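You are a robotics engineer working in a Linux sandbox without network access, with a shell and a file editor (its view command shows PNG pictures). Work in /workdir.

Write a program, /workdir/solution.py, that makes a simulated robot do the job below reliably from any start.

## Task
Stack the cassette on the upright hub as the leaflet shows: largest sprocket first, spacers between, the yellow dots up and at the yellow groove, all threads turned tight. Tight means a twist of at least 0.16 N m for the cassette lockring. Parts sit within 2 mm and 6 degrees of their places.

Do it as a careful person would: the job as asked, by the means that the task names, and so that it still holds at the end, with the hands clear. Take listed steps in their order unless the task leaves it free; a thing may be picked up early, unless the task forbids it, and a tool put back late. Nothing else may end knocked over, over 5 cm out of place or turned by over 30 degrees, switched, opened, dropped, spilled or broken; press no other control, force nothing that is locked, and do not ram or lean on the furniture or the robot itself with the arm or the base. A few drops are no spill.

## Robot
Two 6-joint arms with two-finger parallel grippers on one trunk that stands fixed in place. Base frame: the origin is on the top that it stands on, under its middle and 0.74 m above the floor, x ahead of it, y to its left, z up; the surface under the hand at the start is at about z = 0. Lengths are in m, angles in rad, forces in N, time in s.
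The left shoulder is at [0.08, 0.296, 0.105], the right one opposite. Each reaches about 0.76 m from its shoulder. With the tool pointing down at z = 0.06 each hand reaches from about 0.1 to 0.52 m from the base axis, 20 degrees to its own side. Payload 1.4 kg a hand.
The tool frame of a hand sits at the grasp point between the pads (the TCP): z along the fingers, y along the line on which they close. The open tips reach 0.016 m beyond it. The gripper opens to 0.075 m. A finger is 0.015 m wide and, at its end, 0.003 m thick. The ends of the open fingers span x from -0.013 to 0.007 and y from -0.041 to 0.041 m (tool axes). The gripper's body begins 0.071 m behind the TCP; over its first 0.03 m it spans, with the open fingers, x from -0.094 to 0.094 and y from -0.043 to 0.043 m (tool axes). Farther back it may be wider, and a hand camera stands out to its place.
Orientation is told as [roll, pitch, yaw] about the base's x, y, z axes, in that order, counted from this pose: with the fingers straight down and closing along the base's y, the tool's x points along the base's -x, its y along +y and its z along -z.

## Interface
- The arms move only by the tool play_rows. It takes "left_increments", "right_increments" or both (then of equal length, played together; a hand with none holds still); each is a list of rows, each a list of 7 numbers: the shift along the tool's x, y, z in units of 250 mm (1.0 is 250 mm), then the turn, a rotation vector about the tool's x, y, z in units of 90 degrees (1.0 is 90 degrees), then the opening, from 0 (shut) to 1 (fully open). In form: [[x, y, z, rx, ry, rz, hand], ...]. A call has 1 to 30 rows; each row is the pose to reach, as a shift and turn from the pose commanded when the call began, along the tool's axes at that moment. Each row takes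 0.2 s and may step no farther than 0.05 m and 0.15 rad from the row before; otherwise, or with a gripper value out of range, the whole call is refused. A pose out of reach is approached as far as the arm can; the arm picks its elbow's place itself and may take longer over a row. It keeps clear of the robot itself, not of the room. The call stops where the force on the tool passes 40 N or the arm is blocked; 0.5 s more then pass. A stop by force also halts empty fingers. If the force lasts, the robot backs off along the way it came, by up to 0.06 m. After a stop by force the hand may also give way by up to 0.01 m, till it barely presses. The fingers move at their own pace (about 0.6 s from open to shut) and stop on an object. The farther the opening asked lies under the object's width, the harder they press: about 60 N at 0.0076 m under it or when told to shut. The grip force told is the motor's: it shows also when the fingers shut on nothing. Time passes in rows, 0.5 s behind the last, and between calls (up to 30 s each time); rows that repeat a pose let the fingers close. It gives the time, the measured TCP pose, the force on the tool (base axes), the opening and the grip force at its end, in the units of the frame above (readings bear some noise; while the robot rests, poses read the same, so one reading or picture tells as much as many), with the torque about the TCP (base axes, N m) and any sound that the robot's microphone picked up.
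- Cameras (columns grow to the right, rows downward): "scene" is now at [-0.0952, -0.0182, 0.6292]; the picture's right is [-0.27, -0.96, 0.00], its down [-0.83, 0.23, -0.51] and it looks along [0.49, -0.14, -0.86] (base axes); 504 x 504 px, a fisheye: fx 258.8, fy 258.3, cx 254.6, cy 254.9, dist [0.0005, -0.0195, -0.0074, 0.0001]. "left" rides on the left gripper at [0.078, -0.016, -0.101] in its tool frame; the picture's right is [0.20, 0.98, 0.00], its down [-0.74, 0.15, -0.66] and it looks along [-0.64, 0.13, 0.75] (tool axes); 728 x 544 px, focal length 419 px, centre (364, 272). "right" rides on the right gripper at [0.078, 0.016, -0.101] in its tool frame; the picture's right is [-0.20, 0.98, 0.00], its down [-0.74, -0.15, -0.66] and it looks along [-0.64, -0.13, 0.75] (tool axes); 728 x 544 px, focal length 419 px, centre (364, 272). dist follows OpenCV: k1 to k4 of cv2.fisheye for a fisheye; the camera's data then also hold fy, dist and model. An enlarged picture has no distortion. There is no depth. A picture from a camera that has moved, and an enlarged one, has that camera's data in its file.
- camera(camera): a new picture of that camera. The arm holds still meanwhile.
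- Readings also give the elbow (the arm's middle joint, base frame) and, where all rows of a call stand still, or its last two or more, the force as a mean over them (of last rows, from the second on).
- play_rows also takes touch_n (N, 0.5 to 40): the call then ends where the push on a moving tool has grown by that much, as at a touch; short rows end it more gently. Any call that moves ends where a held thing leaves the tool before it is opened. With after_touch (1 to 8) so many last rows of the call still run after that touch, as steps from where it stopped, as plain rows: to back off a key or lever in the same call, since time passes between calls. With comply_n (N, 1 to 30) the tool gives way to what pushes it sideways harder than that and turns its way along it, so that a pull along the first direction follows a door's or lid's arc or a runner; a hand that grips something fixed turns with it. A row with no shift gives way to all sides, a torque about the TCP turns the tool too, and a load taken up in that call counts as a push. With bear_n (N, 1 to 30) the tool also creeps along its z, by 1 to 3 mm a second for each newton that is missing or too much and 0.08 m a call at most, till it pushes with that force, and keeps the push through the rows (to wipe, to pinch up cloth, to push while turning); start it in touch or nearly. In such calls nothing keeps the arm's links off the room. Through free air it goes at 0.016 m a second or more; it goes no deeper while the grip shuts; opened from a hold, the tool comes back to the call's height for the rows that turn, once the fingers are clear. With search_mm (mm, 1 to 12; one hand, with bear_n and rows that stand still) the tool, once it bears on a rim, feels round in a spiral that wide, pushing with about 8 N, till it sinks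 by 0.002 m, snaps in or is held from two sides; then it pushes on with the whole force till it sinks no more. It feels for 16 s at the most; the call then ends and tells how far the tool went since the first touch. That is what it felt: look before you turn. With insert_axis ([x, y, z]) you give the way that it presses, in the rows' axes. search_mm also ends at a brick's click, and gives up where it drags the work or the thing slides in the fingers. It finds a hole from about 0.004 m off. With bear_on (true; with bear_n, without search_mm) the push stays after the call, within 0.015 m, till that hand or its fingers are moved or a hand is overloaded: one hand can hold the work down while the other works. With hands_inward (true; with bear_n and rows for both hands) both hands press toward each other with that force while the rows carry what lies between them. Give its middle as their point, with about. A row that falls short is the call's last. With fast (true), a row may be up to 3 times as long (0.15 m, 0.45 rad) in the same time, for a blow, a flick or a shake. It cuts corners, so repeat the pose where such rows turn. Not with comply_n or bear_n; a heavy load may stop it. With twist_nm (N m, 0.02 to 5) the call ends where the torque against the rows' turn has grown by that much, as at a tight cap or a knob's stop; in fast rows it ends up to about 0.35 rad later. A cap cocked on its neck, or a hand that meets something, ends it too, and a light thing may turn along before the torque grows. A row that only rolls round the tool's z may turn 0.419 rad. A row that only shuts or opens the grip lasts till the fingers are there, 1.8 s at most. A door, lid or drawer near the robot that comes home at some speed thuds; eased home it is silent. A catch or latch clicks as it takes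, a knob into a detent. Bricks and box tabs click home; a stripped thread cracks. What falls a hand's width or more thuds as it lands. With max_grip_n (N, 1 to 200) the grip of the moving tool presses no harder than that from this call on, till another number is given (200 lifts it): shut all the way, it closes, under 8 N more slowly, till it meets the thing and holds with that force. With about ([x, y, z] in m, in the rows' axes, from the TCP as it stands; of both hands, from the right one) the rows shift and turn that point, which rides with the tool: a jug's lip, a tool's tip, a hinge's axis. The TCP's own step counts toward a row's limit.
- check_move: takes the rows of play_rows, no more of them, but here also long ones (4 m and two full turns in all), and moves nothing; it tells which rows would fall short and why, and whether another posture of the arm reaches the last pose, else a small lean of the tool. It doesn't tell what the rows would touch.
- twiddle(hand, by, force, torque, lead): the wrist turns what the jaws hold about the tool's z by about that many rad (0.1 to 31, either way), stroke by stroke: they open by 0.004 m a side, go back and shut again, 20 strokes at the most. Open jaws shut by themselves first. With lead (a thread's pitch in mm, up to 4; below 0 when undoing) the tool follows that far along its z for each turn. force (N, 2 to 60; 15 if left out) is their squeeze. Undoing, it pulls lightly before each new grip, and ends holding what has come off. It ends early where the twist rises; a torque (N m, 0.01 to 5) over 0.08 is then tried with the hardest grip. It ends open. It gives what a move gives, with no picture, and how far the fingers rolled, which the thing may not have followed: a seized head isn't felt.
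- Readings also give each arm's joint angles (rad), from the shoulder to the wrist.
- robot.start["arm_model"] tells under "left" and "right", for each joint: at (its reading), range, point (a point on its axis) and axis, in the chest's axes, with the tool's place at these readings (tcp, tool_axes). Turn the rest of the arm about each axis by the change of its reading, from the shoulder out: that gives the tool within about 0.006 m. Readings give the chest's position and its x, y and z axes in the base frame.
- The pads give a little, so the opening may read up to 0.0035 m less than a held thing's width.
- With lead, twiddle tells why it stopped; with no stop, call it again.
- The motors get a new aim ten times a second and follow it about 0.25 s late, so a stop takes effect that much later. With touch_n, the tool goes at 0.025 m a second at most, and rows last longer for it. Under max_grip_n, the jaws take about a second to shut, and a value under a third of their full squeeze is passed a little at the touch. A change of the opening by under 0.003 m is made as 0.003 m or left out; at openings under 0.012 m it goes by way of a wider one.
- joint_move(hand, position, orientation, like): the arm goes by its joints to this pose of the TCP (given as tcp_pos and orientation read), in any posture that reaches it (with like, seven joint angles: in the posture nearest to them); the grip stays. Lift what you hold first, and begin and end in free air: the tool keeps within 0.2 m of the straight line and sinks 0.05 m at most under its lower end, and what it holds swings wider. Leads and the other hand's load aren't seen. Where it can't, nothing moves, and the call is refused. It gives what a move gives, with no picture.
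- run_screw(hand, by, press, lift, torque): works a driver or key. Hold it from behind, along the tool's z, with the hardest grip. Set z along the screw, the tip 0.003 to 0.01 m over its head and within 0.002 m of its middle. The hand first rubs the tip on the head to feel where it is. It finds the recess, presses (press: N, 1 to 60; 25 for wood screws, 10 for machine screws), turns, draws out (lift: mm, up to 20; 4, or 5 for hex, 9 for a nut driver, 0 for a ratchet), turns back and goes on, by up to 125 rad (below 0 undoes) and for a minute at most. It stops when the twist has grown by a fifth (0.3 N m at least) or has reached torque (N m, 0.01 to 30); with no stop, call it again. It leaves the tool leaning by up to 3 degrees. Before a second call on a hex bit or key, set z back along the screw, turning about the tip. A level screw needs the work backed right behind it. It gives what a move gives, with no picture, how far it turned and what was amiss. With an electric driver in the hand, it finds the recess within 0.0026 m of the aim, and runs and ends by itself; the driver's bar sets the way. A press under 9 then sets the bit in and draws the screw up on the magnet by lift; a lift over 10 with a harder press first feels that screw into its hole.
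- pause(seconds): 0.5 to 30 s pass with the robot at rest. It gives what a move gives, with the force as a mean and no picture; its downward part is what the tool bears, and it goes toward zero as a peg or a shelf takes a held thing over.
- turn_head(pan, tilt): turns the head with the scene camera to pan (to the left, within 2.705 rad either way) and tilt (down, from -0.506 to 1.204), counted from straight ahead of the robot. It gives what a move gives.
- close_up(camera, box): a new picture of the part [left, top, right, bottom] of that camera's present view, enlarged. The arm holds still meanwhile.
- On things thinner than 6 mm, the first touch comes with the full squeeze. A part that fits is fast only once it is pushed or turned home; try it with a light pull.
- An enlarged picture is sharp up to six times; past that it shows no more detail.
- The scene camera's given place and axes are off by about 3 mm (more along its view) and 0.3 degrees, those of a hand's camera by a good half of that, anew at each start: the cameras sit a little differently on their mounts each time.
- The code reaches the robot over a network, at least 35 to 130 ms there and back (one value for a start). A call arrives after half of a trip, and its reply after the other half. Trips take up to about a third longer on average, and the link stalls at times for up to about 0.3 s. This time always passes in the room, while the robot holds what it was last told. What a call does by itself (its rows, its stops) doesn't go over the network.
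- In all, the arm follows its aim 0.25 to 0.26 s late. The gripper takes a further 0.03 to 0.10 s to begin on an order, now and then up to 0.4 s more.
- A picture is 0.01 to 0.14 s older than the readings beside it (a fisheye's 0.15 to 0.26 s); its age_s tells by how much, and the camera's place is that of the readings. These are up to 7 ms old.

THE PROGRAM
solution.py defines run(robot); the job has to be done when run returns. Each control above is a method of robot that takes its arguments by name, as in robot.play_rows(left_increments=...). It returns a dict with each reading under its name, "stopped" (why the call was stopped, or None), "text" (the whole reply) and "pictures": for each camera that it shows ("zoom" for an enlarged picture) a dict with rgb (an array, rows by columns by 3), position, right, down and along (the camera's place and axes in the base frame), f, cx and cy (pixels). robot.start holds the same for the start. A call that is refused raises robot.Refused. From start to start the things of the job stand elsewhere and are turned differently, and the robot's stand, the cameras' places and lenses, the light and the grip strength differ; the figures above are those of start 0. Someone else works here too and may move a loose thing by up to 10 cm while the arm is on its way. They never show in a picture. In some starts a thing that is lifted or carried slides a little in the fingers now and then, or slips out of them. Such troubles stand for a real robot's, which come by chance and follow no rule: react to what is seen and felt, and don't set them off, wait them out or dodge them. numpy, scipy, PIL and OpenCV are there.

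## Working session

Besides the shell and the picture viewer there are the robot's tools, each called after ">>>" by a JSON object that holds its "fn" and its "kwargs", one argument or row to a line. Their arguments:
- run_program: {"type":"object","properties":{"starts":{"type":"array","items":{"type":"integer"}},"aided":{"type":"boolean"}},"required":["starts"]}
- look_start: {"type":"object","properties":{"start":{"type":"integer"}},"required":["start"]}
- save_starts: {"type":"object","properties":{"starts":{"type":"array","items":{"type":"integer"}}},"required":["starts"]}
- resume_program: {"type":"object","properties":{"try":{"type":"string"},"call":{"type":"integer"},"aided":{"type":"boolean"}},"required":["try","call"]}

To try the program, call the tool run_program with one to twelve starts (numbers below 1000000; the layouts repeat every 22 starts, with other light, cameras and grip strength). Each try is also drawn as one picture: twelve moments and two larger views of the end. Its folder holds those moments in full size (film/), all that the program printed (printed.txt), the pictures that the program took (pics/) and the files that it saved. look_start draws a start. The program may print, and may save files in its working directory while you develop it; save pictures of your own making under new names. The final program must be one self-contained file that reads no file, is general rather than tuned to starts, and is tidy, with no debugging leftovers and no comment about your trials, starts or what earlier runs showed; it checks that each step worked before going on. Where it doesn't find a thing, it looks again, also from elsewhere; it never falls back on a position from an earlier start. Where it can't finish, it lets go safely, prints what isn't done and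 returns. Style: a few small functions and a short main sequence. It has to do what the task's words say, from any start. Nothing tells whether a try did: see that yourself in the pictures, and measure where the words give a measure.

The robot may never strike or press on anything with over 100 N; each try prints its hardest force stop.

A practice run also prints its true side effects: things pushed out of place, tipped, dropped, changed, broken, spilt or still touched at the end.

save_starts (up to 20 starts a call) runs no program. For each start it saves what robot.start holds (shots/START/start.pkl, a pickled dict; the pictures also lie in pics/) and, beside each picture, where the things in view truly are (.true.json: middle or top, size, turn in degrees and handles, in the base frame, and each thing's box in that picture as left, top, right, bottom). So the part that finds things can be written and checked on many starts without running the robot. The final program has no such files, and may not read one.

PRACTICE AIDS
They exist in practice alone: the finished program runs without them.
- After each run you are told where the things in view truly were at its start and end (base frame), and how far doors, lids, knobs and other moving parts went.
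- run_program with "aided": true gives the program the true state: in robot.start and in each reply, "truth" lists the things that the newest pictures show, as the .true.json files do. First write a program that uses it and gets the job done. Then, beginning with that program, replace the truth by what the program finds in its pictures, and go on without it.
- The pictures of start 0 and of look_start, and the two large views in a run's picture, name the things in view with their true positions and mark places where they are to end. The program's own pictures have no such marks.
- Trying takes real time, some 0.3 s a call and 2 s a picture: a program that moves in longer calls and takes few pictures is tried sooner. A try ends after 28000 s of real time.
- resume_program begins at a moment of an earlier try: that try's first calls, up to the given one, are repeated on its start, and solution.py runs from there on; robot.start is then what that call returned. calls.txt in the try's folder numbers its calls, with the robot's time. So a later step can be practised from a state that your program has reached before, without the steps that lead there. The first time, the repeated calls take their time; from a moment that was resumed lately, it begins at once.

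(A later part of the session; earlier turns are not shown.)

```bash
cd /workdir && cat src/e_survey.py src/f_bench.py src/g_plan.py
```

```text
# ---------------------------------------------------------------- the bench, seen from the head

CELL = 0.004
GROUND = np.stack(np.meshgrid(np.arange(-0.12, 0.76, CELL), np.arange(-1.04, 0.72, CELL), 0, indexing="ij"), -1)[:, :, 0]


def colours(view, height):
    """Maps of the bench at that height: where it shows mat, wood, paper and yellow."""
    spots = view.pixels(GROUND + height * Z)
    rgb = sample(view.smooth, spots) * view.shows(spots)[..., None]
    total = rgb.sum(-1) + 0.02
    red, green, blue = np.moveaxis(rgb, -1, 0) / total
    mat = green - red > 0.035
    return {"mat": mat, "wood": (red - green > 0.03) & (red - green < 0.2) & (green - blue > 0.045),
            "paper": (total > 1.7 * np.median(total[mat])) & (abs(red - blue) < 0.09) & ~mat,
            "yellow": (np.minimum(red, green) - blue) * total}


def find_plank(wood, half, open_end=0.0):
    """The pose of the wooden rectangle with these half sizes, and how well it fits.

    That much of its far end may be hidden."""
    span = np.arange(-60, 61) * CELL
    spots = np.stack(np.meshgrid(span, span, 0, indexing="ij"), -1)[:, :, 0]
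    found = []
    for angle in np.radians(np.arange(-50, 50, 1.5)):
        local = apply(turn(Z, -angle), spots)
        out = (abs(local[..., :2]) - half).max(-1)
        shown = local[..., 0] < half[0] - open_end if open_end else True
        border = shown * np.clip(-out / CELL * 2, -1, 1) * (abs(out) < 0.014)
        pattern = border / abs(border).sum() + 0.5 * (out < 0) / (out < 0).sum()
        score = cv2.filter2D(wood.astype(np.float32), -1, pattern.astype(np.float32), borderType=cv2.BORDER_CONSTANT)
        best = np.unravel_index(score.argmax(), score.shape)
        found.append((pose(GROUND[best]) @ turn(Z, angle), score[best]))
    return max(found, key=lambda candidate: candidate[1])


def yellow_spots(view, count=8):
    """Places where the hub may stand: thin yellow marks at the height of its groove."""
    yellow = colours(view, HUB_HEIGHT - 0.018)["yellow"]
    ridge = ndimage.gaussian_filter(yellow, 1) - ndimage.maximum_filter(ndimage.minimum_filter(yellow, 4), 8)
    ridge[(ridge < ndimage.maximum_filter(ridge, 9)) | (GROUND[..., 0] < 0.12)] = -1
    return GROUND.reshape(-1, 3)[np.argsort(-ridge.ravel())[:count]] + (0.016, 0, HUB_HEIGHT)


class Clutter:
    """Whatever else stands on the bench: leaflets that lean back, and things up to a hand's width high."""

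    def __init__(self, view, known):
        low = colours(view, 0.05)
        other = ~low["mat"] & ~low["wood"] & (GROUND[..., 0] > 0.2)
        paper = colours(view, 0)["paper"] & (GROUND[..., 0] > 0.2)
        eye = view.place[:3, 3]
        for mask, level_of_map in ((other, 0.05), (paper, 0)):
            heights = (np.arange(0, 0.19, 0.015) - level_of_map) / (eye[2] - level_of_map)
            spots = GROUND[mask] + level_of_map * Z
            sight = spots[:, None] + heights[:, None] * (eye - spots)[:, None]
            sight = np.concatenate([sight, np.full(sight.shape[:2] + (1,), 0.02)], -1)
            mask[mask] = np.min([solid.gap(sight) for solid in known], 0) > 0
        paper = ndimage.binary_opening(paper, iterations=2)
        behind = np.cumsum(np.maximum.accumulate(paper), 0) * CELL
        height = np.maximum(0.11 * ndimage.binary_opening(other, iterations=2), np.minimum(1.9 * behind, 0.28))
        filled = height[::2, ::2, None] > np.arange(0.004, 0.45, 2 * CELL)
        self.distance = ndimage.distance_transform_edt(~filled) * 2 * CELL - CELL

    def gap(self, balls):
        cells = np.moveaxis((balls[..., :3] - GROUND[0, 0] - 0.004 * Z) / (2 * CELL), -1, 0)
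        return (ndimage.map_coordinates(self.distance, cells, order=1, mode="nearest") - balls[..., 3]).min(-1)


class Bench:
    """Where the things are and how far the work has got."""

    def __init__(self, robot):
        self.robot = robot
        self.hub = self.rack = self.board = self.clutter = self.picture = None
        self.parts = cassette()
        self.racked, self.stacked = [part for part in self.parts if part.peg is None], []
        self.arms = left, right = Arm(robot, "left", self.obstacles), Arm(robot, "right", self.obstacles)
        left.other, right.other = right, left

    def slot(self, part):
        """The pose that a sprocket has in the rack with its dot at the top."""
        place = [(3 - TEETH.index(part.teeth)) * SLOT_PITCH, 0, RACK_FLOOR + part.radius - 0.0003]
        return self.rack @ pose(place) @ turn(Y, -np.pi / 2)

    def note_racked(self, part, T):
        """Takes the rack's place and a sprocket's roll from that sprocket's pose."""
        part.rolled = -np.arctan2(T[2, 1], T[2, 0])
        self.rack = turn(Z, np.arctan2(-T[1, 2], -T[0, 2]))
        self.rack = moved(self.rack, T[:3, 3] - self.slot(part)[:3, 3])

    def things(self):
        solids = [("hub", post(self.hub[:3, 3], 0.0175, 0, HUB_HEIGHT)),
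                  ("flange", post(self.hub[:3, 3], 0.035, 0, HUB_HEIGHT + SHOULDER - 0.006)),
                  ("foot", Solid(lifted(self.hub, -HUB_HEIGHT), [0.055, 0.055, 0.01])),
                  ("rack", Solid(self.rack, [*RACK_HALF, 0.028])), ("board", Solid(self.board, [*BOARD_HALF, 0.03]))]
        solids += [(part.name, part.disc(self.slot(part))) for part in self.racked]
        return solids + [("hub", part.disc(lifted(self.hub, part.seat))) for part in self.stacked if part.teeth]

    def obstacles(self):
        room = [("room", Solid(pose(place), [9, 9, 9])) for place in (-9 * Z, 9.7 * X, 9.82 * Y)]
        if self.clutter is None:
            return room + [("unknown", Solid(pose(0.63 * X), [0.5, 9, 0.18]))]
        return room + [("clutter", self.clutter)] + self.things()

    def hub_model(self):
        """What shows of the hub, with the topmost sprocket on it."""
        top = [part for part in self.stacked if part.teeth][-1:]
        rims = [placed(beside_hub(part.rim, -part.seat), pose(part.seat * Z))[0] for part in top]
        return hub_model(-self.stacked[-1].seat - SPACER / 2 if top else 0.036) + rims

    def look(self, point=None, size=None):
        """A picture from the head, enlarged to a square of that size round the point."""
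        if point is None:
            self.picture = self.robot.camera(camera="scene")["pictures"]["scene"]
            return View(self.picture)
        return View(enlarge(self.robot, "scene", self.picture, camera_pose(self.picture), point, size))

    def find_hub(self, view):
        for spot in yellow_spots(view):
            close, model = self.look(spot, 0.19), hub_model()
            fit = close.fit(model, close.slide(model, pose(spot) @ turn(Z, np.pi), 0.025), [0.01] * 3 + [0.001] * 3)
            fit = close.fit(model, close.at_height(fit.place, HUB_HEIGHT), [0.01, 0.01, 0.0001, 0.001, 0.001, 0.003])
            if fit.share > 0.55:
                return fit.place
        return None

    def survey(self):
        """Finds hub, rack and board, turning the head if need be."""
        self.arms[0].park()
        self.arms[1].park(OUT_OF_SIGHT)
        for pan in (-0.3, -0.8, 0.2):
            self.robot.turn_head(pan=pan, tilt=1.0)
            self.robot.pause(seconds=0.5)
            view = self.look()
            wood = colours(view, 0.012)["wood"]
            (rack, rack_match), (board, board_match) = find_plank(wood, RACK_HALF, 0.06), find_plank(wood, BOARD_HALF)
            self.hub = self.find_hub(view) if self.hub is None else self.hub
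            self.rack, self.board = rack if rack_match > 0.6 else self.rack, board if board_match > 0.6 else self.board
            if not any(thing is None for thing in (self.hub, self.rack, self.board)):
                self.clutter = self.clutter or Clutter(view, [solid for _, solid in self.things()])
                return
        raise Trouble("hub, rack and board were not all found")


# ---------------------------------------------------------------- choosing grips (tool poses in a part's frame)

ENOUGH_ROOM, LEAST_ROOM, SCANT_ROOM, WORTHLESS = 0.02, 0.005, 0.002, -0.2
PINCH_DEPTH, PINCH_OPENING = 0.014, 0.02
STEP = np.radians(5)
ANGLES, SKEWS, SLOT_LEANS = STEP * np.arange(-26, 27), 3 * STEP * np.arange(-7, 8), (0, 0.12, -0.12)
LEANS, AROUND = np.radians([-25, -20, -15, -10, 7.5, 10, 15, 20, 25, 30, 35, 40, 45]), np.radians(np.arange(-180, 180, 10))
STROKE = np.radians(np.arange(0, 140, 10))
HOVER, HIGH_HOVER = 0.024, 0.04


def least_room(arm, poses, width, *near):
    return np.minimum(arm.room(arm.inverse(np.array(poses)), width, near).min(0), ENOUGH_ROOM)


def worth(room):
    return room + 30 * np.minimum(room - LEAST_ROOM, 0)


def best(values):
    return np.unravel_index(values.argmax(), values.shape)


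def pinches(part):
    """Grips on a sprocket's faces, by skew, side and angle: the hand comes from angle, the tips lie skew farther round."""
    skew, side, angle = np.meshgrid(SKEWS, (1, -1), ANGLES, indexing="ij")
    back, across = polar(1, angle), np.multiply.outer(side, Z)
    axes = np.stack([np.cross(back, across), across, -back], -1)
    return pose(polar(part.radius - PINCH_DEPTH, angle + skew) + 0.016 * back, axes)


def drawn_back(part, grip):
    """The pose in which the fingers of a pinch have just left the sprocket."""
    way = unit((grip @ pose(0.016 * Z))[..., :3, 3] * (1, 1, 0))
    corner = apply(grip, np.array([(0.007, 0, 0.016), (-0.005, 0, 0.016), (-0.02, 0, 0), (-0.04, 0, -0.025)]))
    ahead = (corner * way[..., None, :]).sum(-1)
    inside = np.maximum((part.radius + 0.012) ** 2 - (corner**2).sum(-1) + ahead**2, 0)
    return moved(grip, way * (np.sqrt(inside) - ahead * (inside > 0)).max(-1)[..., None])


def is_pinch(grip):
    return abs(grip[..., 2, 1]) > 0.9


def clear_of(part, grip, height=0.03):
    """The pose from which a grip is begun."""
    return np.where(is_pinch(grip)[..., None, None], drawn_back(part, grip), lifted(grip, -np.sign(grip[..., 2, 2]) * height))


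def room_at_hub(bench, arm, part, grips):
    """The large sprockets go on in a pinch, the other parts by their edges."""
    if part.peg is not None:
        return least_room(arm, [lifted(bench.hub, height) @ grips for height in (HOVER + 0.006, part.seat)], part.span + 0.008, "hub")
    low = lifted(bench.hub, part.seat + 0.005)
    poses = [lifted(bench.hub, HIGH_HOVER) @ grips, low @ grips, low @ drawn_back(part, grips)]
    return np.where(is_pinch(grips), least_room(arm, poses, 0.006, "hub"), 0)


def out_of_slot(part, lean, share=1.0):
    """Lifts a sprocket, in its slot's axes, by that share of the way out; leaning it lets the wrist reach higher."""
    bottom = -part.radius * X
    return pose(bottom + np.multiply.outer(share, 0.021 * X)) @ turn(Y, lean * np.square(share)) @ pose(-bottom)


def room_to_lift(arm, part, slot, grips):
    """For each of the leans."""
    return np.array([least_room(arm, [slot @ out_of_slot(part, lean) @ grips], PLATE, part.name) - 0.03 * abs(lean)
                     for lean in SLOT_LEANS])


def pinch_rooms(bench, arm, part):
    """All pinches and the room that they leave in the slot, on the way out and at the hub."""
    grips, slot = pinches(part), bench.slot(part)
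    in_slot = least_room(arm, [slot @ grips, slot @ drawn_back(part, grips)], PINCH_OPENING, part.name)
    return grips, in_slot, np.minimum(in_slot, room_to_lift(arm, part, slot, grips).max(0)), room_at_hub(bench, arm, part, grips)


def plan_pinch(bench, part):
    """The next thing to do with a sprocket in the rack: an arm, a pinch in the slot's axes and a turn.

    With no turn the sprocket goes to the hub. Else it has to be turned in its slot first, since no
    hand can both take it out and put it on with the dot at the groove."""
    rooms = [(arm, *pinch_rooms(bench, arm, part)) for arm in bench.arms]
    rolls = np.subtract.outer(ANGLES, ANGLES) - part.rolled
    effort = np.where(abs(rolls) > STEP / 2, 0.005 + 0.003 * abs(rolls), 0) + 0.003 * SKEWS[:, None, None, None] ** 2
    ways = []
    for arm, grips, _, out, at_hub in rooms:
        value = worth(np.minimum(out[..., :, None], at_hub[..., None, :])) - effort
        ways.append((value.max(), arm, grips[best(value)[:3]], rolls[best(value)[2:]]))
    value, arm, grip, needed = max(ways, key=lambda way: way[0])
    if value < WORTHLESS:
        raise Trouble(f"no hand can take {part.name} from the rack to the hub")
    return (arm, grip, 0) if abs(needed) <= STEP / 2 else plan_roll(part, rooms, needed)


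def plan_roll(part, rooms, needed):
    strokes = []
    for (arm, grips, in_slot, _, _), steps in itertools.product(rooms, range(1, int(abs(needed) / STEP) + 2)):
        room = np.lib.stride_tricks.sliding_window_view(in_slot, steps + 1, -1).min(-1)
        angle = min(steps * STEP, abs(needed))
        value = worth(room) - 0.001 * SKEWS[:, None, None] ** 2 + 0.03 * angle / abs(needed)
        skew, side, first = best(value)
        strokes.append((value.max(), arm, grips[skew, side, first + steps * (needed < 0)], np.sign(needed) * angle))
    value, arm, grip, angle = max(strokes, key=lambda stroke: stroke[0])
    if value < WORTHLESS:
        raise Trouble(f"no hand can turn {part.name} in its slot")
    return arm, grip, angle


def edge_grip(angle, lean, below):
    """A grip across a flat part's rim with the fingers' lower corners, which reach that far below its middle."""
    lean = np.asarray(lean, float)
    inward = np.clip(below / np.tan(2 * lean), 0, 0.004)
    touch = np.stack([np.where(lean > 0, 0.006, -0.004) - below * np.sin(lean) - inward * np.cos(lean), 0 * lean,
                      0.015 - below * np.cos(lean) + inward * np.sin(lean)], -1)
    return turn(Z, angle) @ turn(Y, -lean) @ DOWN @ pose(-touch)


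def edge_grips(part):
    """By lean and angle: beside the rib that carries a ring, across two teeth, or from a large sprocket's bore to a tooth."""
    below = 0.0025 if part.seat < -0.006 else 0.002
    if not part.teeth:
        return edge_grip(AROUND[part.threaded | (abs(np.sin(AROUND)) < 0.9)], LEANS[:, None], below)
    tips = polar(part.radius, np.pi / 2 + np.arange(part.teeth) * 2 * np.pi / part.teeth)
    if part.peg is None:
        bore = tips * (1 - part.span / part.radius)
        first, second = np.r_[tips, bore], np.r_[bore, tips]
    else:
        steps = [step for step in range(part.teeth) if abs(step - part.teeth / 2) <= 1]
        first, second = np.tile(tips, (len(steps), 1)), np.concatenate([np.roll(tips, step, 0) for step in steps])
    x, y, _ = (first - second).T
    return pose((first + second) / 2) @ edge_grip(np.arctan2(-x, y), LEANS[:, None], below)


def free_turn(rooms):
    """From the room at each of the clockwise steps of STROKE: how far the hand can go."""
    return STROKE[np.cumprod(np.array(rooms[1:]) > 0.01, 0).sum(0)]


def plan_edge_grip(bench, part, place):
    """An arm, its grip on a part that lies at the place, and how far a ring is best turned on the way to the hub.

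    A grip that doesn't suit the hub will do if there is no other; the part is handed over then."""
    grips, turns = turn(Y, np.pi * (place[2, 2] < 0)) @ edge_grips(part), turn(Z, [0] if part.teeth else AROUND)
    lean, near = (0.44, ["board"]) if part.loose is None else (0.13, ["board", "rack", "foot", "room"])
    ways = []
    for arm in bench.arms:
        at_place = least_room(arm, [lifted(place, height) @ grips for height in (0, 0.015, 0.03)], part.span + 0.008, *near)
        at_hub = np.maximum(room_at_hub(bench, arm, part, turns[:, None, None] @ grips), SCANT_ROOM)
        value = worth(at_place) + worth(at_hub) - 0.8 * np.maximum(at_place, at_hub) + 0.2 * np.minimum(at_place, at_hub)
        value -= 0.001 * sum(norm(arm.inverse(T @ grips)[..., 4:], axis=-1) for T in (place, bench.hub @ turns[:, None, None]))
        value -= 0.03 * abs(LEANS[:, None] - lean)
        if part.threaded:
            value += 0.02 * np.sqrt(free_turn([np.roll(at_hub, k, 0) for k in range(len(STROKE))]))
        elif part.teeth:
            value -= 0.5 * norm((grips @ pose(0.012 * Z))[..., :2, 3], axis=-1) * (part.peg is not None)
        else:
            value -= 0.01 * grips[..., 0, 1] ** 8
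        ways.append((value.max(), arm, grips[best(value)[1:]], turns[best(value)[0]]))
    value, arm, grip, turned = max(ways, key=lambda way: way[0])
    if value < WORTHLESS:
        raise Trouble(f"no hand can pick up {part.name}")
    return arm, grip, turned


def free_face(hold):
    """Whether the face of a held part that is open to view is that of the dot (1) or the back (-1)."""
    return -1 if hold[2, 2] < -0.5 else 1


def plan_hand_over(bench, giver):
    """A pose for the held part, and a grip in which the other hand takes it there: one that suits the hub if it can."""
    part, taker, n = giver.part, giver.other, 20000
    grips = (pinches(part)[3:-3] if part.peg is None else turn(Y, [0, np.pi])[:, None, None] @ edge_grips(part)).reshape(-1, 4, 4)
    at_hub, width = np.maximum(room_at_hub(bench, taker, part, grips), 0), PINCH_OPENING if part.peg is None else part.span + 0.008
    places = pose(RANDOM.uniform((0.2, -0.15, 0.25), (0.45, 0.15, 0.45), (4000, 3)), Rotation.random(4000, RANDOM).as_matrix())
    places = places[least_room(giver, [places @ giver.hold, places @ clear_of(part, giver.hold)], giver.width + 0.01) > 0.015]
    places, chosen = RANDOM.choice(places, n), RANDOM.choice(len(grips), n, p=(at_hub + 0.002) / (at_hub + 0.002).sum())
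    room = least_room(taker, [places @ grips[chosen], places @ clear_of(part, grips[chosen])], width, "hand")
    places, chosen, room = (values[np.argsort(-room)[:800]] for values in (places, chosen, room))
    apart = gap_between(*[np.concatenate(arm.balls(arm.inverse(places @ hold), opening, arm.error), -2)
                          for arm, hold, opening in ((giver, giver.hold, giver.width + 0.01), (taker, grips[chosen], width))])
    in_view = free_face(giver.hold) * (places[:, :3, 2] * unit(taker.base + 0.3 * Z - places[:, :3, 3])).sum(1)
    value = worth(np.minimum(room, apart)) + 0.1 * np.minimum(apart, 0.05) + at_hub[chosen] + 0.03 * np.minimum(in_view, 0.5)
    if value.max() < WORTHLESS:
        raise Trouble(f"the hands can't pass {part.name}")
    return places[value.argmax()], grips[chosen[value.argmax()]]
```

```bash
cd /workdir && cat src/h_rack.py src/i_hub.py
```

```text
# ---------------------------------------------------------------- calibrating an arm

def direction(arm, point, aside, elevation):
    """From the point up toward the arm's shoulder, turned aside by that angle."""
    x, y, _ = arm.base - point
    return polar(np.cos(elevation), np.arctan2(y, x) + aside) + np.sin(elevation) * Z


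def fitted_error(arm, hub, sightings):
    def misses(error):
        tools = [links(arm.base + error[6:], q + error[:6])[-1] for q, _, _ in sightings]
        return np.concatenate([weight @ untwist(inv(tool @ seen) @ hub) for tool, (_, seen, weight) in zip(tools, sightings)]
                              + [error / ERROR_SPREAD])
    return optimize.least_squares(misses, arm.error, x_scale=ERROR_SPREAD, loss="soft_l1").x


def calibrate(bench, arm):
    """Finds the arm's errors from three looks at the hub, so that it has the hub where the head sees it."""
    middle, sightings = bench.hub[:3, 3] - 0.01 * Z, []
    for aside, elevation in ((0, 0.9), (0.9, 0.6), (-0.9, 0.6), (0, 0.5), (0.5, 1.0), (-0.5, 1.0)):
        arm.travel(arm.vantage(middle, direction(arm, middle, aside, elevation), 0.17))
        view = arm.look(middle, 0.09 if sightings else 0.14)
        fit = view.find(cap_model(), hub_model(), bench.hub, 0.03, [0.008] * 3 + [0.03 if sightings else 0.08] * 3)
        if fit.share > 0.5:
            doubt = inv(fit.firmness) + np.diag(np.square([0.0005] * 3 + [0.012] * 3))
            sightings.append((joints(arm.base, arm.reading), inv(arm.tool) @ fit.place, inv(np.linalg.cholesky(doubt))))
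            arm.error = fitted_error(arm, bench.hub, sightings)
        if len(sightings) == 3:
            return
    raise Trouble(f"the {arm.hand} camera does not find the hub")


# ---------------------------------------------------------------- taking a sprocket from the rack

def dot_turns(view, part, T, reach):
    """T, turned by up to reach teeth either way, and how yellow the dot's place is for each turn."""
    turns = T @ turn(Z, np.arange(-reach, reach + 1) * 2 * np.pi / part.teeth)
    return turns, sample(view.tint("dot"), view.pixels((turns @ dot_place(part.teeth))[:, None, :3, 3])).ravel()


def by_dot(view, part, T, reach=1):
    """A sprocket's rim fits as well some teeth farther round; its dot tells which turn is right."""
    turns, yellow = dot_turns(view, part, T, reach)
    return turns[yellow.argmax() if yellow.max() > yellow[reach] + 0.08 else reach]


def spot_racked(bench, arm, part, near):
    """The pose of a sprocket in its slot, seen from close to the tool pose near."""
    guess = bench.slot(part) @ turn(Z, part.rolled)
    arm.travel(arm.vantage(guess[:3, 3], bench.rack[:3, :3] @ (-0.5, 0, 1), 0.1 + 1.6 * part.radius, near=near), FULL_OPENING)
    view = arm.look(guess[:3, 3], 2 * part.radius + 0.04)
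    fit = view.find(part.mark, sprocket_model(part.teeth, guess[2, :3]), guess, 0.02, [0.006] * 3 + [0.03, 0.03, 0.15])
    if fit.share < 0.48:
        raise Trouble(f"{part.name} is not seen in the rack")
    return by_dot(view, part, fit.place)


def plumb(part, T):
    """T, tipped about the sprocket's foot till it stands upright."""
    foot = pose(-part.radius * X)
    return T @ foot @ turn(Y, -np.arctan2(T[2, 2], T[2, 0])) @ inv(foot)


def pinch(arm, part, place, grip):
    arm.travel(place @ drawn_back(part, grip), PINCH_OPENING)
    arm.move(place @ grip, 0.012, rest=1)
    arm.settle(place @ grip, height=0.0012)
    arm.grip(0)
    arm.relax()
    if not 0.0003 < arm.width < 0.003:
        raise Trouble(f"the fingers have missed {part.name}")


def pinch_racked(arm, part, slot, grip):
    """Pinches a sprocket and stands it up, since it would wedge where it leans; gives the slot's pose as felt."""
    pinch(arm, part, slot, grip)
    slot = plumb(part, arm.tool @ inv(grip))
    arm.move(slot @ grip, 0.004)
    return slot


def roll_in_slot(arm, part, slot, grip, angle):
    """Turns a pinched sprocket just clear of the slot's floor, and lets it stand again."""
    down = slot @ turn(Z, angle)
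    arm.follow([*lifted(slot, 0.005) @ turn(Z, np.linspace(0, angle, int(abs(angle) / 0.1) + 2)) @ grip] + [down @ grip] * 2)
    part.rolled += angle
    arm.grip(PINCH_OPENING)
    arm.move(down @ drawn_back(part, grip), 0.012)


def lift_from_slot(bench, arm, part, slot, grip):
    way = slot @ out_of_slot(part, SLOT_LEANS[room_to_lift(arm, part, slot, grip).argmax()], np.arange(6) / 5) @ grip
    try:
        arm.follow(way[1:])
        arm.settle(way[-1], 0.002, 0.002)
    except Trouble:
        arm.move(slot @ grip, 0.005)
        raise
    bench.racked = [other for other in bench.racked if other is not part]
    arm.take(part, turn(Z, -part.rolled) @ grip, way)


def fetch_racked(bench, part):
    """Gives the arm that holds the sprocket. A hand looks before it grips, and the plan is made anew after each look."""
    seen = {}
    for _ in range(18):
        arm, grip, angle = plan_pinch(bench, part)
        arm.other.park()
        if arm not in seen:
            seen[arm] = spot_racked(bench, arm, part, bench.slot(part) @ drawn_back(part, grip))
            bench.note_racked(part, seen[arm])
            continue
        bench.note_racked(part, seen[arm])
        slot = pinch_racked(arm, part, seen[arm] @ turn(Z, -part.rolled), grip)
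        if not angle:
            lift_from_slot(bench, arm, part, slot, grip)
            return arm
        roll_in_slot(arm, part, slot, grip, angle)
        seen = {}
    raise Trouble(f"{part.name} could not be turned in the rack")


# ---------------------------------------------------------------- taking a part that lies flat

def spot_flat(arm, part, guess, reach):
    """The pose of a part that faces the camera; a ring keeps the turn of the guess."""
    view, spread = arm.look(guess[:3, 3], 2 * part.radius + 2 * reach), [reach / 4] * 3 + [0.03, 0.03, 0.06]
    fit = view.find(part.rim, part.rim, guess, reach, spread)
    if fit.share < 0.4:
        raise Trouble(f"{part.name} is not seen in its place")
    if part.teeth:
        seen = view.fit(part.model, by_dot(view, part, fit.place, part.teeth // 2), spread).place
    else:
        seen = fit.place @ turn(Z, heading(inv(fit.place) @ guess))
    return level(seen) if abs(seen[2, 2]) > np.cos(0.06) else seen


def grip_edges(arm, part, guess, grip):
    """Looks at the part from close by and grips it; gives the pose that it was seen in."""
    arm.travel(guess @ clear_of(part, grip), part.span + 0.008)
    seen = spot_flat(arm, part, guess, 0.022)
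    close = seen @ clear_of(part, grip, 0.008)
    arm.follow([*line(arm.aim, close, 0.01), *line(close, seen @ grip, 0.004)])
    with contextlib.suppress(Trouble):
        arm.settle(seen @ grip)
    arm.grip(0)
    arm.relax()
    if not part.fits(arm.width):
        raise Trouble(f"the fingers have missed {part.name}")
    return seen


def fetch_flat(bench, part):
    """Gives the arm that holds the part."""
    place = bench.board @ part.peg if part.loose is None else part.loose
    arm, grip, turned = plan_edge_grip(bench, part, place)
    arm.other.park()
    seen = grip_edges(arm, part, place, grip)
    if part.loose is None:
        bench.board = moved(bench.board, seen[:3, 3] - place[:3, 3])
    way = lifted(arm.aim, np.arange(6) * 0.006)
    arm.take(part, turned @ grip, way)
    arm.follow(way[1:])
    return arm


# ---------------------------------------------------------------- putting a part on the hub

PUSH, ON_RIM, ASTRIDE = 0.006, 0.0006, 0.038


def wiggle(arm, goal, radius, dither, circles):
    """Takes the held part to goal while it circles and turns to and fro, since it sticks under a plain push."""
    share = np.arange(1, 10 * circles + 1) / (10 * circles)
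    start, angle = arm.aim @ inv(arm.hold), 2 * np.pi * circles * share
    way = start @ twist(np.outer(np.minimum(share * circles, 1), untwist(inv(start) @ goal)))
    radii = radius * np.sqrt(abs(np.sin(np.pi * share)))
    arm.follow(way @ pose(polar(radii, angle)) @ turn(Z, dither * np.sin(2 * angle)) @ arm.hold)


def height_over(arm, hub):
    return (inv(hub) @ arm.held)[2, 3]


def lower(arm, hub, height):
    """Takes the held part down the hub's axis, and takes up the soft joints' lag on the way."""
    for above in (0.009, 0.005, 0.002, 0):
        arm.move(arm.lag @ lifted(hub, height + above) @ arm.hold, 0.006, rest=1)


def slip_on(arm, hub, depth):
    """Works the held part down the hub to that depth; gives the height that it got to.

    While the part rests on the hub's rim, the circles grow and are kept round the middle."""
    height, stuck = 0.003, 0
    lower(arm, hub, height)
    lag, push = arm.lag, PUSH
    while height > depth and stuck < (1 if height < min(depth + 0.006, -0.004) else 4):
        wiggle(arm, lag @ lifted(hub, height - push), 0.001 * (1 + stuck), 0.025 + 0.008 * stuck, 1 + stuck)
        before, height = height, height_over(arm, hub)
        stuck, on_rim = 0 if height < before - 0.002 else stuck + 1, height > -0.001
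        lag, push = moved(lag, (hub - arm.held)[:3, 3] * (on_rim, on_rim, 0)), PUSH - 0.002 * on_rim
    return height


def find_hub_again(bench, view):
    model = bench.hub_model()
    fit = view.find(model, model, bench.hub, 0.012, [0.004] * 3 + [0.02] * 3)
    if fit.share < 0.28:
        raise Trouble("the hub is not seen")
    return fit.place


def watchers(bench, idle):
    """Ways to look at the hub: from the head and, if it finds a place for that, from the idle hand."""
    top = bench.hub[:3, 3]
    try:
        idle.travel(idle.vantage(top, direction(idle, top, 0, 0.85), 0.3, 0.35))
        error = bench.hub @ inv(find_hub_again(bench, idle.look(top - 0.02 * Z, 0.17)))
    except Trouble:
        idle.park()
        return [bench.look]

    def look(point, size):
        view = idle.look(point, size)
        return View(view.picture, error @ view.place)
    return [bench.look, look]


def seen_pinch(arm, looks, guess, height_doubt):
    """The hold as the watchers see it; each of them is in doubt about the distance."""
    part, firmness, pull = arm.part, np.diag(np.array([0.01, 0.01, height_doubt, 0.1, 0.1, 0.1]) ** -2), np.zeros(6)
    for look in looks:
        view = look(guess[:3, 3], 2 * part.radius + 0.05)
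        fit = view.find(part.model, part.model, guess, 0.012, [0.003] * 3 + [0.05, 0.05, 0.03])
        if fit.share > 0.4:
            depth = np.r_[0.01 * (inv(guess) @ view.place)[:3, 3], 0, 0, 0]
            weight = inv(inv(fit.firmness) + np.outer(depth, depth) + np.diag(np.repeat([0.0003, 0.005], 3) ** 2))
            firmness, pull = firmness + weight, pull + weight @ untwist(inv(guess) @ by_dot(view, part, fit.place))
    if not pull.any():
        raise Trouble(f"{part.name} is not seen in the hand")
    return inv(guess @ twist(np.linalg.solve(firmness, pull))) @ arm.tool


def put_on_pinched(bench, arm):
    """The hand's own camera sees a pinched sprocket edge on, so the other cameras line it up."""
    part, hub = arm.part, bench.hub
    arm.travel(lifted(hub, HIGH_HOVER) @ arm.hold)
    looks = watchers(bench, arm.other)
    arm.move(arm.lag @ lifted(hub, 0.02) @ arm.hold, rest=2)
    arm.hold = seen_pinch(arm, looks, arm.held, 0.003)
    for _ in range(4):
        height = slip_on(arm, hub, part.seat + 0.005)
        if height < -0.007:
            hold, down = arm.hold, level(arm.held)
            arm.part = None
            arm.follow(lifted(down, np.array([0.002, 0.004, 0.004])) @ hold, 0.012)
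            return arm.move(lifted(down, 0.004) @ drawn_back(part, hold), 0.006)
        arm.move(lifted(arm.aim, PUSH / 2), rest=2)
        arm.hold = seen_pinch(arm, looks, lifted(arm.held, ON_RIM - height_over(arm, hub)), 0.0005)
        arm.move(lifted(arm.aim, 0.014), 0.005)
    raise Trouble(f"{part.name} does not go on the hub")


def line_up(bench, arm):
    """Goes over the hub and looks at it and the held part with the hand's camera; gives the hub's pose."""
    part = arm.part
    arm.travel(lifted(bench.hub, HOVER + 0.006 * part.threaded) @ arm.hold)
    view = arm.look(bench.hub[:3, 3] + 0.008 * Z, 0.11)
    held = view.find(part.mark, part.model, arm.held, 0.005, [0.002] * 3 + [0.04, 0.04, 0.06])
    if held.share < 0.35:
        raise Trouble(f"{part.name} is not seen in the hand")
    unturned = turn(Z, 0 if part.teeth else heading(inv(held.place) @ arm.held))
    arm.hold = inv(held.place @ unturned) @ arm.tool
    return find_hub_again(bench, view)


def feel_rim(arm, hub):
    """The height that the held part reads when it is set down beside the middle, on the hub's rim."""
    lower(arm, moved(hub, 0.004 * X), 0.004)
    arm.move(lifted(arm.aim, -0.003 - PUSH), 0.003, rest=1)
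    height = height_over(arm, hub)
    arm.move(lifted(arm.aim, 0.014), 0.005)
    return height


def let_go(arm, rise):
    arm.part = None
    arm.relax()
    arm.grip(min(arm.width + 0.01, FULL_OPENING))
    arm.move(lifted(arm.aim, rise), 0.008)


def put_on_by_edge(bench, arm):
    part, hub = arm.part, line_up(bench, arm)
    rim = feel_rim(arm, hub) if part.seat > -0.008 else ON_RIM
    on = rim - np.clip(-0.4 * part.seat, 0.0013, 0.0045)
    if slip_on(arm, hub, min(on, rim + part.seat)) > on:
        raise Trouble(f"{part.name} does not go on the hub")
    let_go(arm, 0.012 - part.seat)


def is_seated(bench, part):
    """Whether the head sees the part lie level in its place; its height follows from its being on the hub's axis."""
    guess, model = lifted(bench.hub, part.seat), beside_hub(part.model, -part.seat)
    view = bench.look(guess[:3, 3], 2 * part.radius + 0.05)
    fit = view.find(model, model, guess, 0.008, [0.002] * 3 + [0.03, 0.03, 0.02])
    sight, off = fit.place[:3, 3] - view.place[:3, 3], (fit.place - guess)[:3, 3]
    height = off[2] - sight[2] * (off[:2] @ sight[:2]) / (sight[:2] @ sight[:2])
    return fit.share > 0.35 and height < 0.0025 and fit.place[2, 2] > np.cos(0.09)


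def rub_home(bench, part):
    """Rubs a part that hangs on the hub with a fingertip on each side of the hub."""
    grips = edge_grip(*grid(AROUND, LEANS), 0)
    poses = [lifted(bench.hub, height) @ grips for height in (HOVER + 0.006, part.seat)]
    rooms = np.array([least_room(arm, poses, ASTRIDE, "hub") for arm in bench.arms])
    hand, grip = best(rooms + RANDOM.uniform(0, 0.003, len(grips)) - 0.03 * abs(grips[:, 2, 0] + 0.4))
    arm = bench.arms[hand]
    arm.hold = grips[grip]
    arm.travel(lifted(bench.hub, HOVER) @ arm.hold, ASTRIDE)
    slip_on(arm, find_hub_again(bench, arm.look(bench.hub[:3, 3], 0.11)), part.seat)
    lift_off(bench, arm)


# ---------------------------------------------------------------- the lockring

ON_THREAD, LEAD, TIGHT = 0.008, 0.00106, 0.35


def stroke(bench, arm, press=0.0):
    """Turns the held lockring clockwise as far as the hand can go; tells whether the twist has stopped it."""
    span = free_turn(room_at_hub(bench, arm, arm.part, turn(Z, -STROKE) @ arm.hold))
    angles = np.linspace(0, span, int(span / 0.05) + 2)[1:]
    way = lifted(arm.aim @ inv(arm.hold), -press - angles * LEAD / (2 * np.pi)) @ turn(Z, -angles)
    reason = arm.play(way @ arm.hold, twist_nm=TIGHT)
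    if reason and "torque" not in reason:
        raise Trouble("the hand was held up at the lockring")
    return bool(reason)


def turn_back(arm, hub, hold, height):
    angles = np.linspace(heading(inv(hub) @ arm.aim @ inv(hold)), 0, 20)
    arm.follow(lifted(hub, height) @ turn(Z, angles) @ hold)


def start_thread(bench, arm):
    """Presses the lockring on the hub, gives it a first turn, and pulls to feel whether the thread has taken it."""
    hub = line_up(bench, arm)
    lower(arm, hub, ON_THREAD + 0.0025)
    wiggle(arm, arm.lag @ lifted(hub, ON_THREAD - 0.004), 0.001, 0, 1)
    if stroke(bench, arm):
        turn_back(arm, hub, arm.hold, ON_THREAD)
        raise Trouble("the lockring jams on its thread")
    low = arm.tool
    arm.move(lifted(arm.aim, (low - arm.aim)[2, 3] + 0.007), 0.003, rest=1)
    if (arm.tool - low)[2, 3] > 0.003:
        raise Trouble("the lockring does not catch its thread")
    arm.move(low, 0.003)


def tighten(bench, arm):
    """Stroke by stroke, till the twist has stopped two in a row."""
    part, hold, stops = arm.part, arm.hold, 0
    ring = pose(arm.held[:3, 3], bench.hub[:3, :3])
    for _ in range(60):
        let_go(arm, 0.003)
        if stops == 2:
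            return arm.move(lifted(arm.aim, 0.02), 0.008)
        turn_back(arm, ring, hold, 0.003)
        with contextlib.suppress(Trouble):
            ring = spot_flat(arm, part, ring, 0.008)
            arm.move(ring @ hold, 0.004)
            arm.settle(ring @ hold)
            arm.grip(0)
            arm.relax()
            if part.fits(arm.width):
                arm.part, arm.hold = part, inv(ring) @ arm.tool
                stops = stops + 1 if stroke(bench, arm, 0.001) else 0
    raise Trouble("the lockring does not get tight")
```

```bash
cd /workdir && cat src/j_loose.py src/k_job.py; cat dev.py; cat tmp/sol_dev.py; cat tmp/sol_short.py; cat tmp/sum.sh; cat tmp/m.py
```

```text
# ---------------------------------------------------------------- a part that has gone astray

SEARCH_SIZE = 0.34


def likeliest_place(view, part, middle, taken):
    """Where, round that middle and off the places that are taken, the picture's edges run most like the part's rim."""
    span = np.arange(-SEARCH_SIZE / 2, SEARCH_SIZE / 2, 0.001)
    ground = middle + np.stack(np.meshgrid(span, span, 0, indexing="ij"), -1)[:, :, 0]
    spots = view.pixels(ground)
    ahead, aside = np.gradient(sample(view.tint(part.model[0][0]), spots), axis=(0, 1))
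    edges = ((ahead + 1j * aside) ** 2).sum(-1) * view.shows(spots)
    free = norm(spots[:, :, None] - view.pixels(taken), axis=-1).min(-1) > 0.03 * view.scale(pose(middle))
    found = []
    for angle in np.arange(0, 0.0127, 0.0016) / part.radius:
        points, out = apply(turn(Z, angle), np.array(toothed_rim(part.teeth) if part.teeth else circle(part.radius, 120)))
        rim = np.zeros((161, 161), complex)
        np.add.at(rim, tuple(np.rint(points[:, :2].T * 1000).astype(int) + 80), (out @ (1, 1j, 0)) ** 2)
        score = signal.correlate(edges / (abs(edges) + 0.0004), rim, "same").real * free
        found.append((pose(ground[best(score)]) @ turn(Z, angle), score.max()))
    return max(found, key=lambda candidate: candidate[1])[0]


def find_loose(bench, part):
    """The pose of a part that lies flat anywhere but in its place, or None."""
    pegs = [bench.board @ other.peg for other in bench.parts[bench.parts.index(part):] if other.peg is not None]
    taken, found = np.array(pegs + [lifted(bench.hub, -0.015)])[:, :3, 3], []
    for middle in np.stack(grid((0.15, 0.32, 0.49), np.arange(-0.55, 0.4, 0.18), 0.004), -1):
        view = bench.look(middle, SEARCH_SIZE)
        found.append((view, view.fit(part.rim, likeliest_place(view, part, middle, taken), [0.004] * 3 + [0.06] * 3)))
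    view, fit = max(found, key=lambda candidate: candidate[1].share)
    if fit.share < 0.65:
        return None
    T = view.at_height(fit.place, 0.001 + 0.007 * part.threaded)
    if (abs(inv(bench.board) @ T)[:2, 3] < BOARD_HALF).all():
        T = view.at_height(T, T[2, 3] + RACK_FLOOR)
    if not part.teeth:
        return pose(T[:3, 3], bench.board[:3, :3])
    turns, yellow = dot_turns(view, part, T, part.teeth // 2)
    return turns[yellow.argmax()] if yellow.max() > np.median(yellow) + 0.05 else T @ turn(Y, np.pi)


def offer(bench, giver):
    """Holds the part out and has the other hand look at it; gives its pose and the grip for that hand."""
    part, taker = giver.part, giver.other
    for _ in range(3):
        taker.park()
        place, grip = plan_hand_over(bench, giver)
        giver.travel(place @ giver.hold)
        toward = free_face(giver.hold) * place[:3, 2] - 0.5 * (place @ grip)[:3, 2]
        taker.travel(taker.vantage(place[:3, 3], toward, 0.1 + 1.6 * part.radius, 0.3, place @ grip), FULL_OPENING)
        seen = spot_flat(taker, part, giver.held, 0.025)
        turned = heading(inv(giver.held) @ seen)
        if abs(turned) < 0.2:
            return seen, grip
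        giver.hold = turn(Z, -turned) @ giver.hold
    raise Trouble(f"the dot of {part.name} is not found")


def hand_over(bench, giver):
    """Gives the arm that has taken the part over."""
    part, taker = giver.part, giver.other
    seen, grip = offer(bench, giver)
    (pinch if is_pinch(grip) else grip_edges)(taker, part, seen, grip)
    taker.take(part, grip, giver.way_back[::-1] @ grip)
    away, giver.part = giver.held @ clear_of(part, giver.hold), None
    giver.relax()
    giver.grip(giver.width + 0.012)
    giver.move(away, 0.008)
    return taker


# ---------------------------------------------------------------- the job

def draw_back(arm):
    arm.part = None
    arm.play([arm.aim] * 2, np.clip(arm.width + 0.012, PINCH_OPENING, FULL_OPENING))
    arm.play(line(arm.aim, arm.aim @ pose(-0.04 * Z), 0.01))


def start_over(bench, part):
    """Draws the empty hands back, and looks where things are now."""
    for arm in bench.arms:
        draw_back(arm)
    bench.survey()
    part.loose = find_loose(bench, part)


def off_axis(bench, arm):
    return norm((arm.held - bench.hub)[:2, 3])


def lift_off(bench, arm):
    """Takes the held part straight up, if it is at the hub."""
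    if off_axis(bench, arm) < 0.03 and height_over(arm, bench.hub) < HOVER:
        arm.move(lifted(arm.aim, HOVER + PUSH - height_over(arm, bench.hub)), 0.005)
    arm.other.park()


def clear_hands(bench):
    """Parks both arms; one of them may have to wait for the other."""
    with contextlib.suppress(Trouble):
        bench.arms[1].park()
    for arm in bench.arms:
        arm.park()


def fetch(bench, part):
    """Gives the arm that holds the part in a grip that suits the hub."""
    arm = retry(5, lambda: (fetch_racked if part.peg is None and part.loose is None else fetch_flat)(bench, part),
                lambda: start_over(bench, part))
    for _ in range(4):
        if room_at_hub(bench, arm, part, arm.hold) > 0:
            return arm
        arm = retry(3, lambda: hand_over(bench, arm), lambda: draw_back(arm.other))
    raise Trouble(f"no hand gets a grip on {part.name} that suits the hub")


def put_on(bench, arm):
    part = arm.part
    step = put_on_pinched if part.peg is None else start_thread if part.threaded else put_on_by_edge
    retry(2 if part.peg is None else 6, lambda: step(bench, arm), lambda: lift_off(bench, arm))
    if part.threaded:
        tighten(bench, arm)


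def is_home(bench, part):
    """Whether the part is in its place; one that was left at the hub and lies nowhere else is rubbed home."""
    at_hub = min(off_axis(bench, arm) for arm in bench.arms) < 0.1
    bench.stacked.append(part)
    for _ in range(4):
        clear_hands(bench)
        if at_hub and is_seated(bench, part):
            return True
        part.loose = find_loose(bench, part)
        if part.loose is not None or part.threaded or not at_hub:
            break
        with contextlib.suppress(Trouble):
            rub_home(bench, part)
    bench.stacked.remove(part)
    return False


def stack(bench, part):
    for _ in range(3):
        with contextlib.suppress(Dropped):
            put_on(bench, fetch(bench, part))
        if is_home(bench, part):
            return
    raise Trouble(f"{part.name} does not stay in its place on the hub")


def prepare(bench):
    for arm in bench.arms:
        arm.rise()
    bench.survey()
    for arm in bench.arms[::-1]:
        arm.other.park()
        calibrate(bench, arm)


def put_back(bench, arm):
    lift_off(bench, arm)
    arm.travel(arm.way_back[0] @ arm.hold)
    arm.follow(np.repeat(arm.lag @ arm.way_back @ arm.hold, 2, 0))


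def give_up(bench, trouble):
    """Puts back what a hand holds, takes the hands away and tells what is missing."""
    for arm in bench.arms:
        with contextlib.suppress(Trouble, Dropped):
            if arm.part:
                put_back(bench, arm)
        draw_back(arm)
    print(f"Stopped: {trouble}. Not done: {bench.parts[len(bench.stacked)].name} and all that comes after it.")


def run(robot):
    bench = Bench(robot)
    try:
        prepare(bench)
        for part in bench.parts:
            stack(bench, part)
        print("The cassette is stacked and the lockring is tight.")
    except Trouble as trouble:
        give_up(bench, trouble)
"""dev harness: logging, overlays, checkpoints"""
import sys; sys.path.insert(0,'/workdir')
import main,pickle,time,os,glob,inspect
from main import *
np.set_printoptions(precision=2,suppress=True,linewidth=220)
class S: n=0;t=0;pic=0;truth={};keep=True;t0=time.time()
def note(*a): print(f'[{S.n} {S.t:.0f}s {time.time()-S.t0:.0f}r]',*a,file=open('log.txt','a'))
def mm(T): 
    v=untwist(T);return f'{(v[:3]*1000).round(1)} {np.degrees(v[3:]).round(1)}'
class Rec:
    def __init__(s,robot): s.r=robot;s.start=robot.start;s.Refused=robot.Refused;s.see(robot.start)
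    def see(s,r):
        for t in r.get('truth',[]) or []: S.truth[t.get('name')]=t
    def __getattr__(s,name):
        if name.startswith('__'): raise AttributeError(name)
        f=getattr(s.r,name)
        def g(**k):
            r=f(**k);S.n+=1;S.t=r.get('time',S.t);s.see(r)
            if name=='play_rows' and 'out of reach' in r['text']: note('  !!',[l for l in r['text'].split('\n') if 'out of reach' in l])
            snd=[l for l in r['text'].split('\n') if 'sound' in l or 'heard' in l]
            if r.get('stopped') or snd: note('  !!',name,r.get('stopped'),snd)
            return r
        return g
    def __reduce__(s): return (int,())
_fit=View.fit
def overlay(view,model,Ts):
    im=cv2.cvtColor(view.picture['rgb'],cv2.COLOR_RGB2BGR).copy()
    for T,c in zip(Ts,((255,128,0),(0,0,255))):
        for name,e in model:
            for u,v in view.outline(e,T)[1].clip(-999,3000): cv2.circle(im,(int(round(u*8)),int(round(v*8))),6,c,-1,cv2.LINE_AA,3)
    return im
def report(self,model,guess,f):
    g=guess.reshape(-1,4,4);g=g[len(g)//2]
    S.last=(self,f);who=inspect.stack()[2].function;S.pic+=1
    note(f'f{S.pic:03d}',who,'share',round(f.share,2),'off',mm(inv(g)@f.place),'at',(f.place[:3,3]*1000).round(1))
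    cv2.imwrite(f'f{S.pic:03d}_{who}.jpg',overlay(self,model,[g,f.place]),[1,90])
    if S.keep: pickle.dump((dict(self.picture,rgb=cv2.imencode('.png',self.picture['rgb'])[1]),self.place,guess,f.place),open(f'f{S.pic:03d}.pkl','wb'))
def fit(self,model,guess,*a,**k):
    f=_fit(self,model,guess,*a,**k)
    if not S.inside: report(self,model,guess,f)
    return f
def find(self,mark,model,guess,*a,**k):
    S.inside=True;f=_find(self,mark,model,guess,*a,**k);S.inside=False
    report(self,model,guess,f)
    return f
_find=View.find;S.inside=False
View.fit=fit;View.find=find
def state(a,msg=''):
    note(msg,a.hand,'P',(a.tool[:3,3]*1000).round(1),'lag',((a.tool[:3,3]-a.aim[:3,3])*1000).round(1),np.degrees(untwist(a.tool@inv(a.aim))[3:]).round(1),'F',a.reply[a.hand+'_wrist_force'],'w',round(a.width*1000,1),a.reply[a.hand+'_gripper_force'])
import copyreg,types
def checkpoint(name,bench,**extra):
    ms=[(p.model,p.mark,p.rim) for p in bench.parts]
    for p in bench.parts: p.model=p.mark=p.rim=None
    pickle.dump((S.n,S.pic,bench,extra),open(f'ck_{name}.pkl','wb'));note('CHECKPOINT',name,'call',S.n)
    for p,m in zip(bench.parts,ms): p.model,p.mark,p.rim=m
def restore(robot,run,name):
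    path=sorted(glob.glob(f'/workdir/runs/{run}*/ck_{name}.pkl'))[0]
    S.n,S.pic,bench,extra=pickle.load(open(path,'rb'));bench.robot=robot
    for a in bench.arms: a.robot=robot;a.__dict__.setdefault('barred',[]);a.__dict__.setdefault('part',None);a.__dict__.setdefault('hold',np.eye(4));a.__dict__.setdefault('span',0)
    for p,q in zip(bench.parts,cassette()): p.__dict__.update(dict(q.__dict__,rolled=p.rolled,loose=getattr(p,'loose',None)))
    return bench,extra
def spy(name):
    if not hasattr(main,name): return
    f=getattr(main,name)
    def g(*a,**k):
        t=time.time();r=f(*a,**k)
        if name=='plan_pinch':
            arm,grip,angle=r;back=-grip[:3,2];tip=(grip@pose(0.016*Z))[:3,3]
            note('plan',a[1].teeth,arm.hand,'from',round(np.degrees(np.arctan2(back[1],back[0]))),'tip',round(np.degrees(np.arctan2(tip[1],tip[0]))),'side',round(grip[2,1]),'turn',round(np.degrees(angle)),'rolled',round(np.degrees(a[1].rolled),1),round(time.time()-t,1))
        elif name=='plan_edge_grip':
            arm,grip,T=r;note('plan',a[1].name,arm.hand,'lean',round(np.degrees(np.arccos(-grip[2,2]))),'head',round(np.degrees(np.arctan2(grip[1,2],grip[0,2]))),'turn',round(np.degrees(heading(T))),round(time.time()-t,1))
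        elif name=='find_loose': note('loose',None if r is None else mm(r))
        elif name=='plan_hand_over': note('offer',mm(r[0]),'grip',mm(r[1]),'hub room',room_at_hub(a[0],a[1].other,a[1].part,r[1]).round(4),round(time.time()-t,1))
        elif name=='slip_on': note('slip_on ->',round(r*1000,1),'depth',round(a[2]*1000,1))
        elif name=='stroke': note('stroke',r,'part',mm(inv(a[0].hub)@a[1].held),'M',a[1].reply[a[1].hand+'_ft_torque'],'w',round(a[1].width*1000,1))
        elif name=='feel_rim': note('rim',round(r*1000,1))
        elif name=='wiggle':
            arm,grip=a[0],a[0].hold;hub=inspect.stack()[1].frame.f_locals.get('hub')
            if hub is not None: note('  wiggle',a[4],'part',mm(inv(hub)@arm.tool@inv(grip)),'aim',mm(inv(hub)@arm.aim@inv(grip)),'F',arm.reply[arm.hand+'_wrist_force'],'w',round(arm.width*1000,1))
        elif name=='is_seated':
            vw,ft=S.last;sight=ft.place[:3,3]-vw.place[:3,3];lie=inv(a[0].hub)@moved(ft.place,sight*((a[0].hub-ft.place)[:2,3]@sight[:2])/(sight[:2]@sight[:2]))
            note('STACKED' if r else '  ?? UNSEATED',a[1].name,mm(lifted(lie,-a[1].seat)))
        elif name=='calibrate': note('error',a[1].hand,np.degrees(a[1].error[:6]),a[1].error[6:]*1000)
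        elif name=='seen_pinch': note('grip change',mm(a[0].hold@inv(r)))
        else:
            for x in list(a)+(list(r) if isinstance(r,tuple) else []):
                if isinstance(x,Arm): state(x,name)
        return r
    setattr(main,name,g);globals()[name]=g
for n in ('plan_pinch','pinch_racked','roll_in_slot','lift_from_slot','plan_edge_grip','slip_on','wiggle','is_seated','calibrate','seen_pinch','fetch_flat','grip_edges','pinch','hand_over','plan_hand_over','find_loose','feel_rim','stroke','start_thread','let_go'): spy(n)

_init=Trouble.__init__
def tinit(self,*a):
    _init(self,*a);note('  ?? trouble',a,[f.function for f in inspect.stack()[1:7] if f.function not in('g','<lambda>','retry')])
Trouble.__init__=tinit
_play=Arm.play
def play(self,poses,*a,**k):
    r=_play(self,poses,*a,**k)
    if S.verbose: state(self,'   '+inspect.stack()[2].function+'/'+inspect.stack()[3].function)
    return r
Arm.play=play;S.verbose=False
def here(robot,run,name):
    import re
    start=re.search(r'start(\d+)',os.getcwd()); start=start.group(1) if start else open('/workdir/tmp/which.txt').read().strip()
    return restore(Rec(robot),f'{run}_start{start}',name)[0]
def lay(b,arm,xy,z=0.07,flip=False):
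    """dev only: lets the held part fall flat at xy"""
    part=arm.part
    yaws=turn(Z,AROUND)@turn(X,np.pi*flip)
    for zz in np.arange(z,0.25,0.01):
        places=pose([*xy,zz])@yaws
        room=arm.room(arm.inverse(places@arm.hold))
        if room.max()>0.012: break
    T=places[room.argmax()]@arm.hold;note('lay at',zz,room.max())
    arm.travel(T);arm.part=None
    arm.play([T]*2,np.clip(arm.width+0.012,0.02,0.075))
    if is_pinch(arm.hold): arm.play([T@pose(-0.045*Z)])
import sys; sys.path.insert(0,'/workdir')
from dev import *
import resource,traceback
_stack=main.stack
def stack(bench,part):
    checkpoint(str(bench.parts.index(part)),bench);return _stack(bench,part)
main.stack=stack
_give=main.give_up
def give(bench,e):
    note('TROUBLE',e,[x.name for x in traceback.extract_tb(e.__traceback__) if x.name not in('g','<lambda>','retry')][2:]);checkpoint('end',bench);_give(bench,e)
main.give_up=give
def run(robot):
    main.run(Rec(robot))
    note('mem',resource.getrusage(0).ru_maxrss//1024,'cpu',time.process_time())
import sys; sys.path.insert(0,'/workdir')
from dev import *
import traceback
def run(robot):
    b=Bench(Rec(robot));S.keep=False
    def lost(bench,part): raise SystemError
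    main.find_loose=lost
    try:
        prepare(b)
        for i,part in enumerate(b.parts[:1]):
            checkpoint(str(i),b);stack(b,part)
    except (Trouble,SystemError) as e:
        note('TROUBLE',repr(e));checkpoint('end',b)
for r in /workdir/runs/$1*; do echo == $(basename $r) $(grep -c STACKED $r/log.txt) stacked; grep -h "STACKED" $r/log.txt | python3 -c "
import sys,re
o=[]
for l in sys.stdin:
    v=re.findall(r'\[([^\]]*)\]',l)
    if len(v)<3: o.append('None');continue
    p=list(map(float,v[1].split()));a=list(map(float,v[2].split()));o.append(f'{p[2]:.1f}/{(a[0]**2+a[1]**2)**.5:.0f}')
print(' '.join(o))"; grep -h "TROUBLE\|mem\|!!\|??" $r/log.txt | cut -c1-160; done
"""montage: python3 tmp/m.py cols width run:fit ... or paths"""
import sys,glob,cv2,numpy as np
cols,w=int(sys.argv[1]),int(sys.argv[2]);ims=[]
for a in sys.argv[3:]:
    if ':' in a:
        r,n=a.split(':');a=(sorted(glob.glob(f'/workdir/runs/{r}*/pics/{n[1:]}_*.png')) if n[0]=='p' else sorted(glob.glob(f'/workdir/runs/{r}*/f{int(n):03d}_*.jpg')))[0]
    im=cv2.imread(a);h=w*3//4;s=min(w/im.shape[1],h/im.shape[0]);im=cv2.resize(im,None,fx=s,fy=s,interpolation=cv2.INTER_AREA)
    c=np.zeros((h,w,3),np.uint8);c[:im.shape[0],:im.shape[1]]=im[:h,:w];cv2.putText(c,a.split('_start')[-1][:26],(3,14),0,.5,(0,255,255),1);ims.append(c)
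while len(ims)%cols: ims.append(0*ims[0])
cv2.imwrite('/workdir/tmp/a.png',np.vstack([np.hstack(ims[i:i+cols]) for i in range(0,len(ims),cols)]))
```

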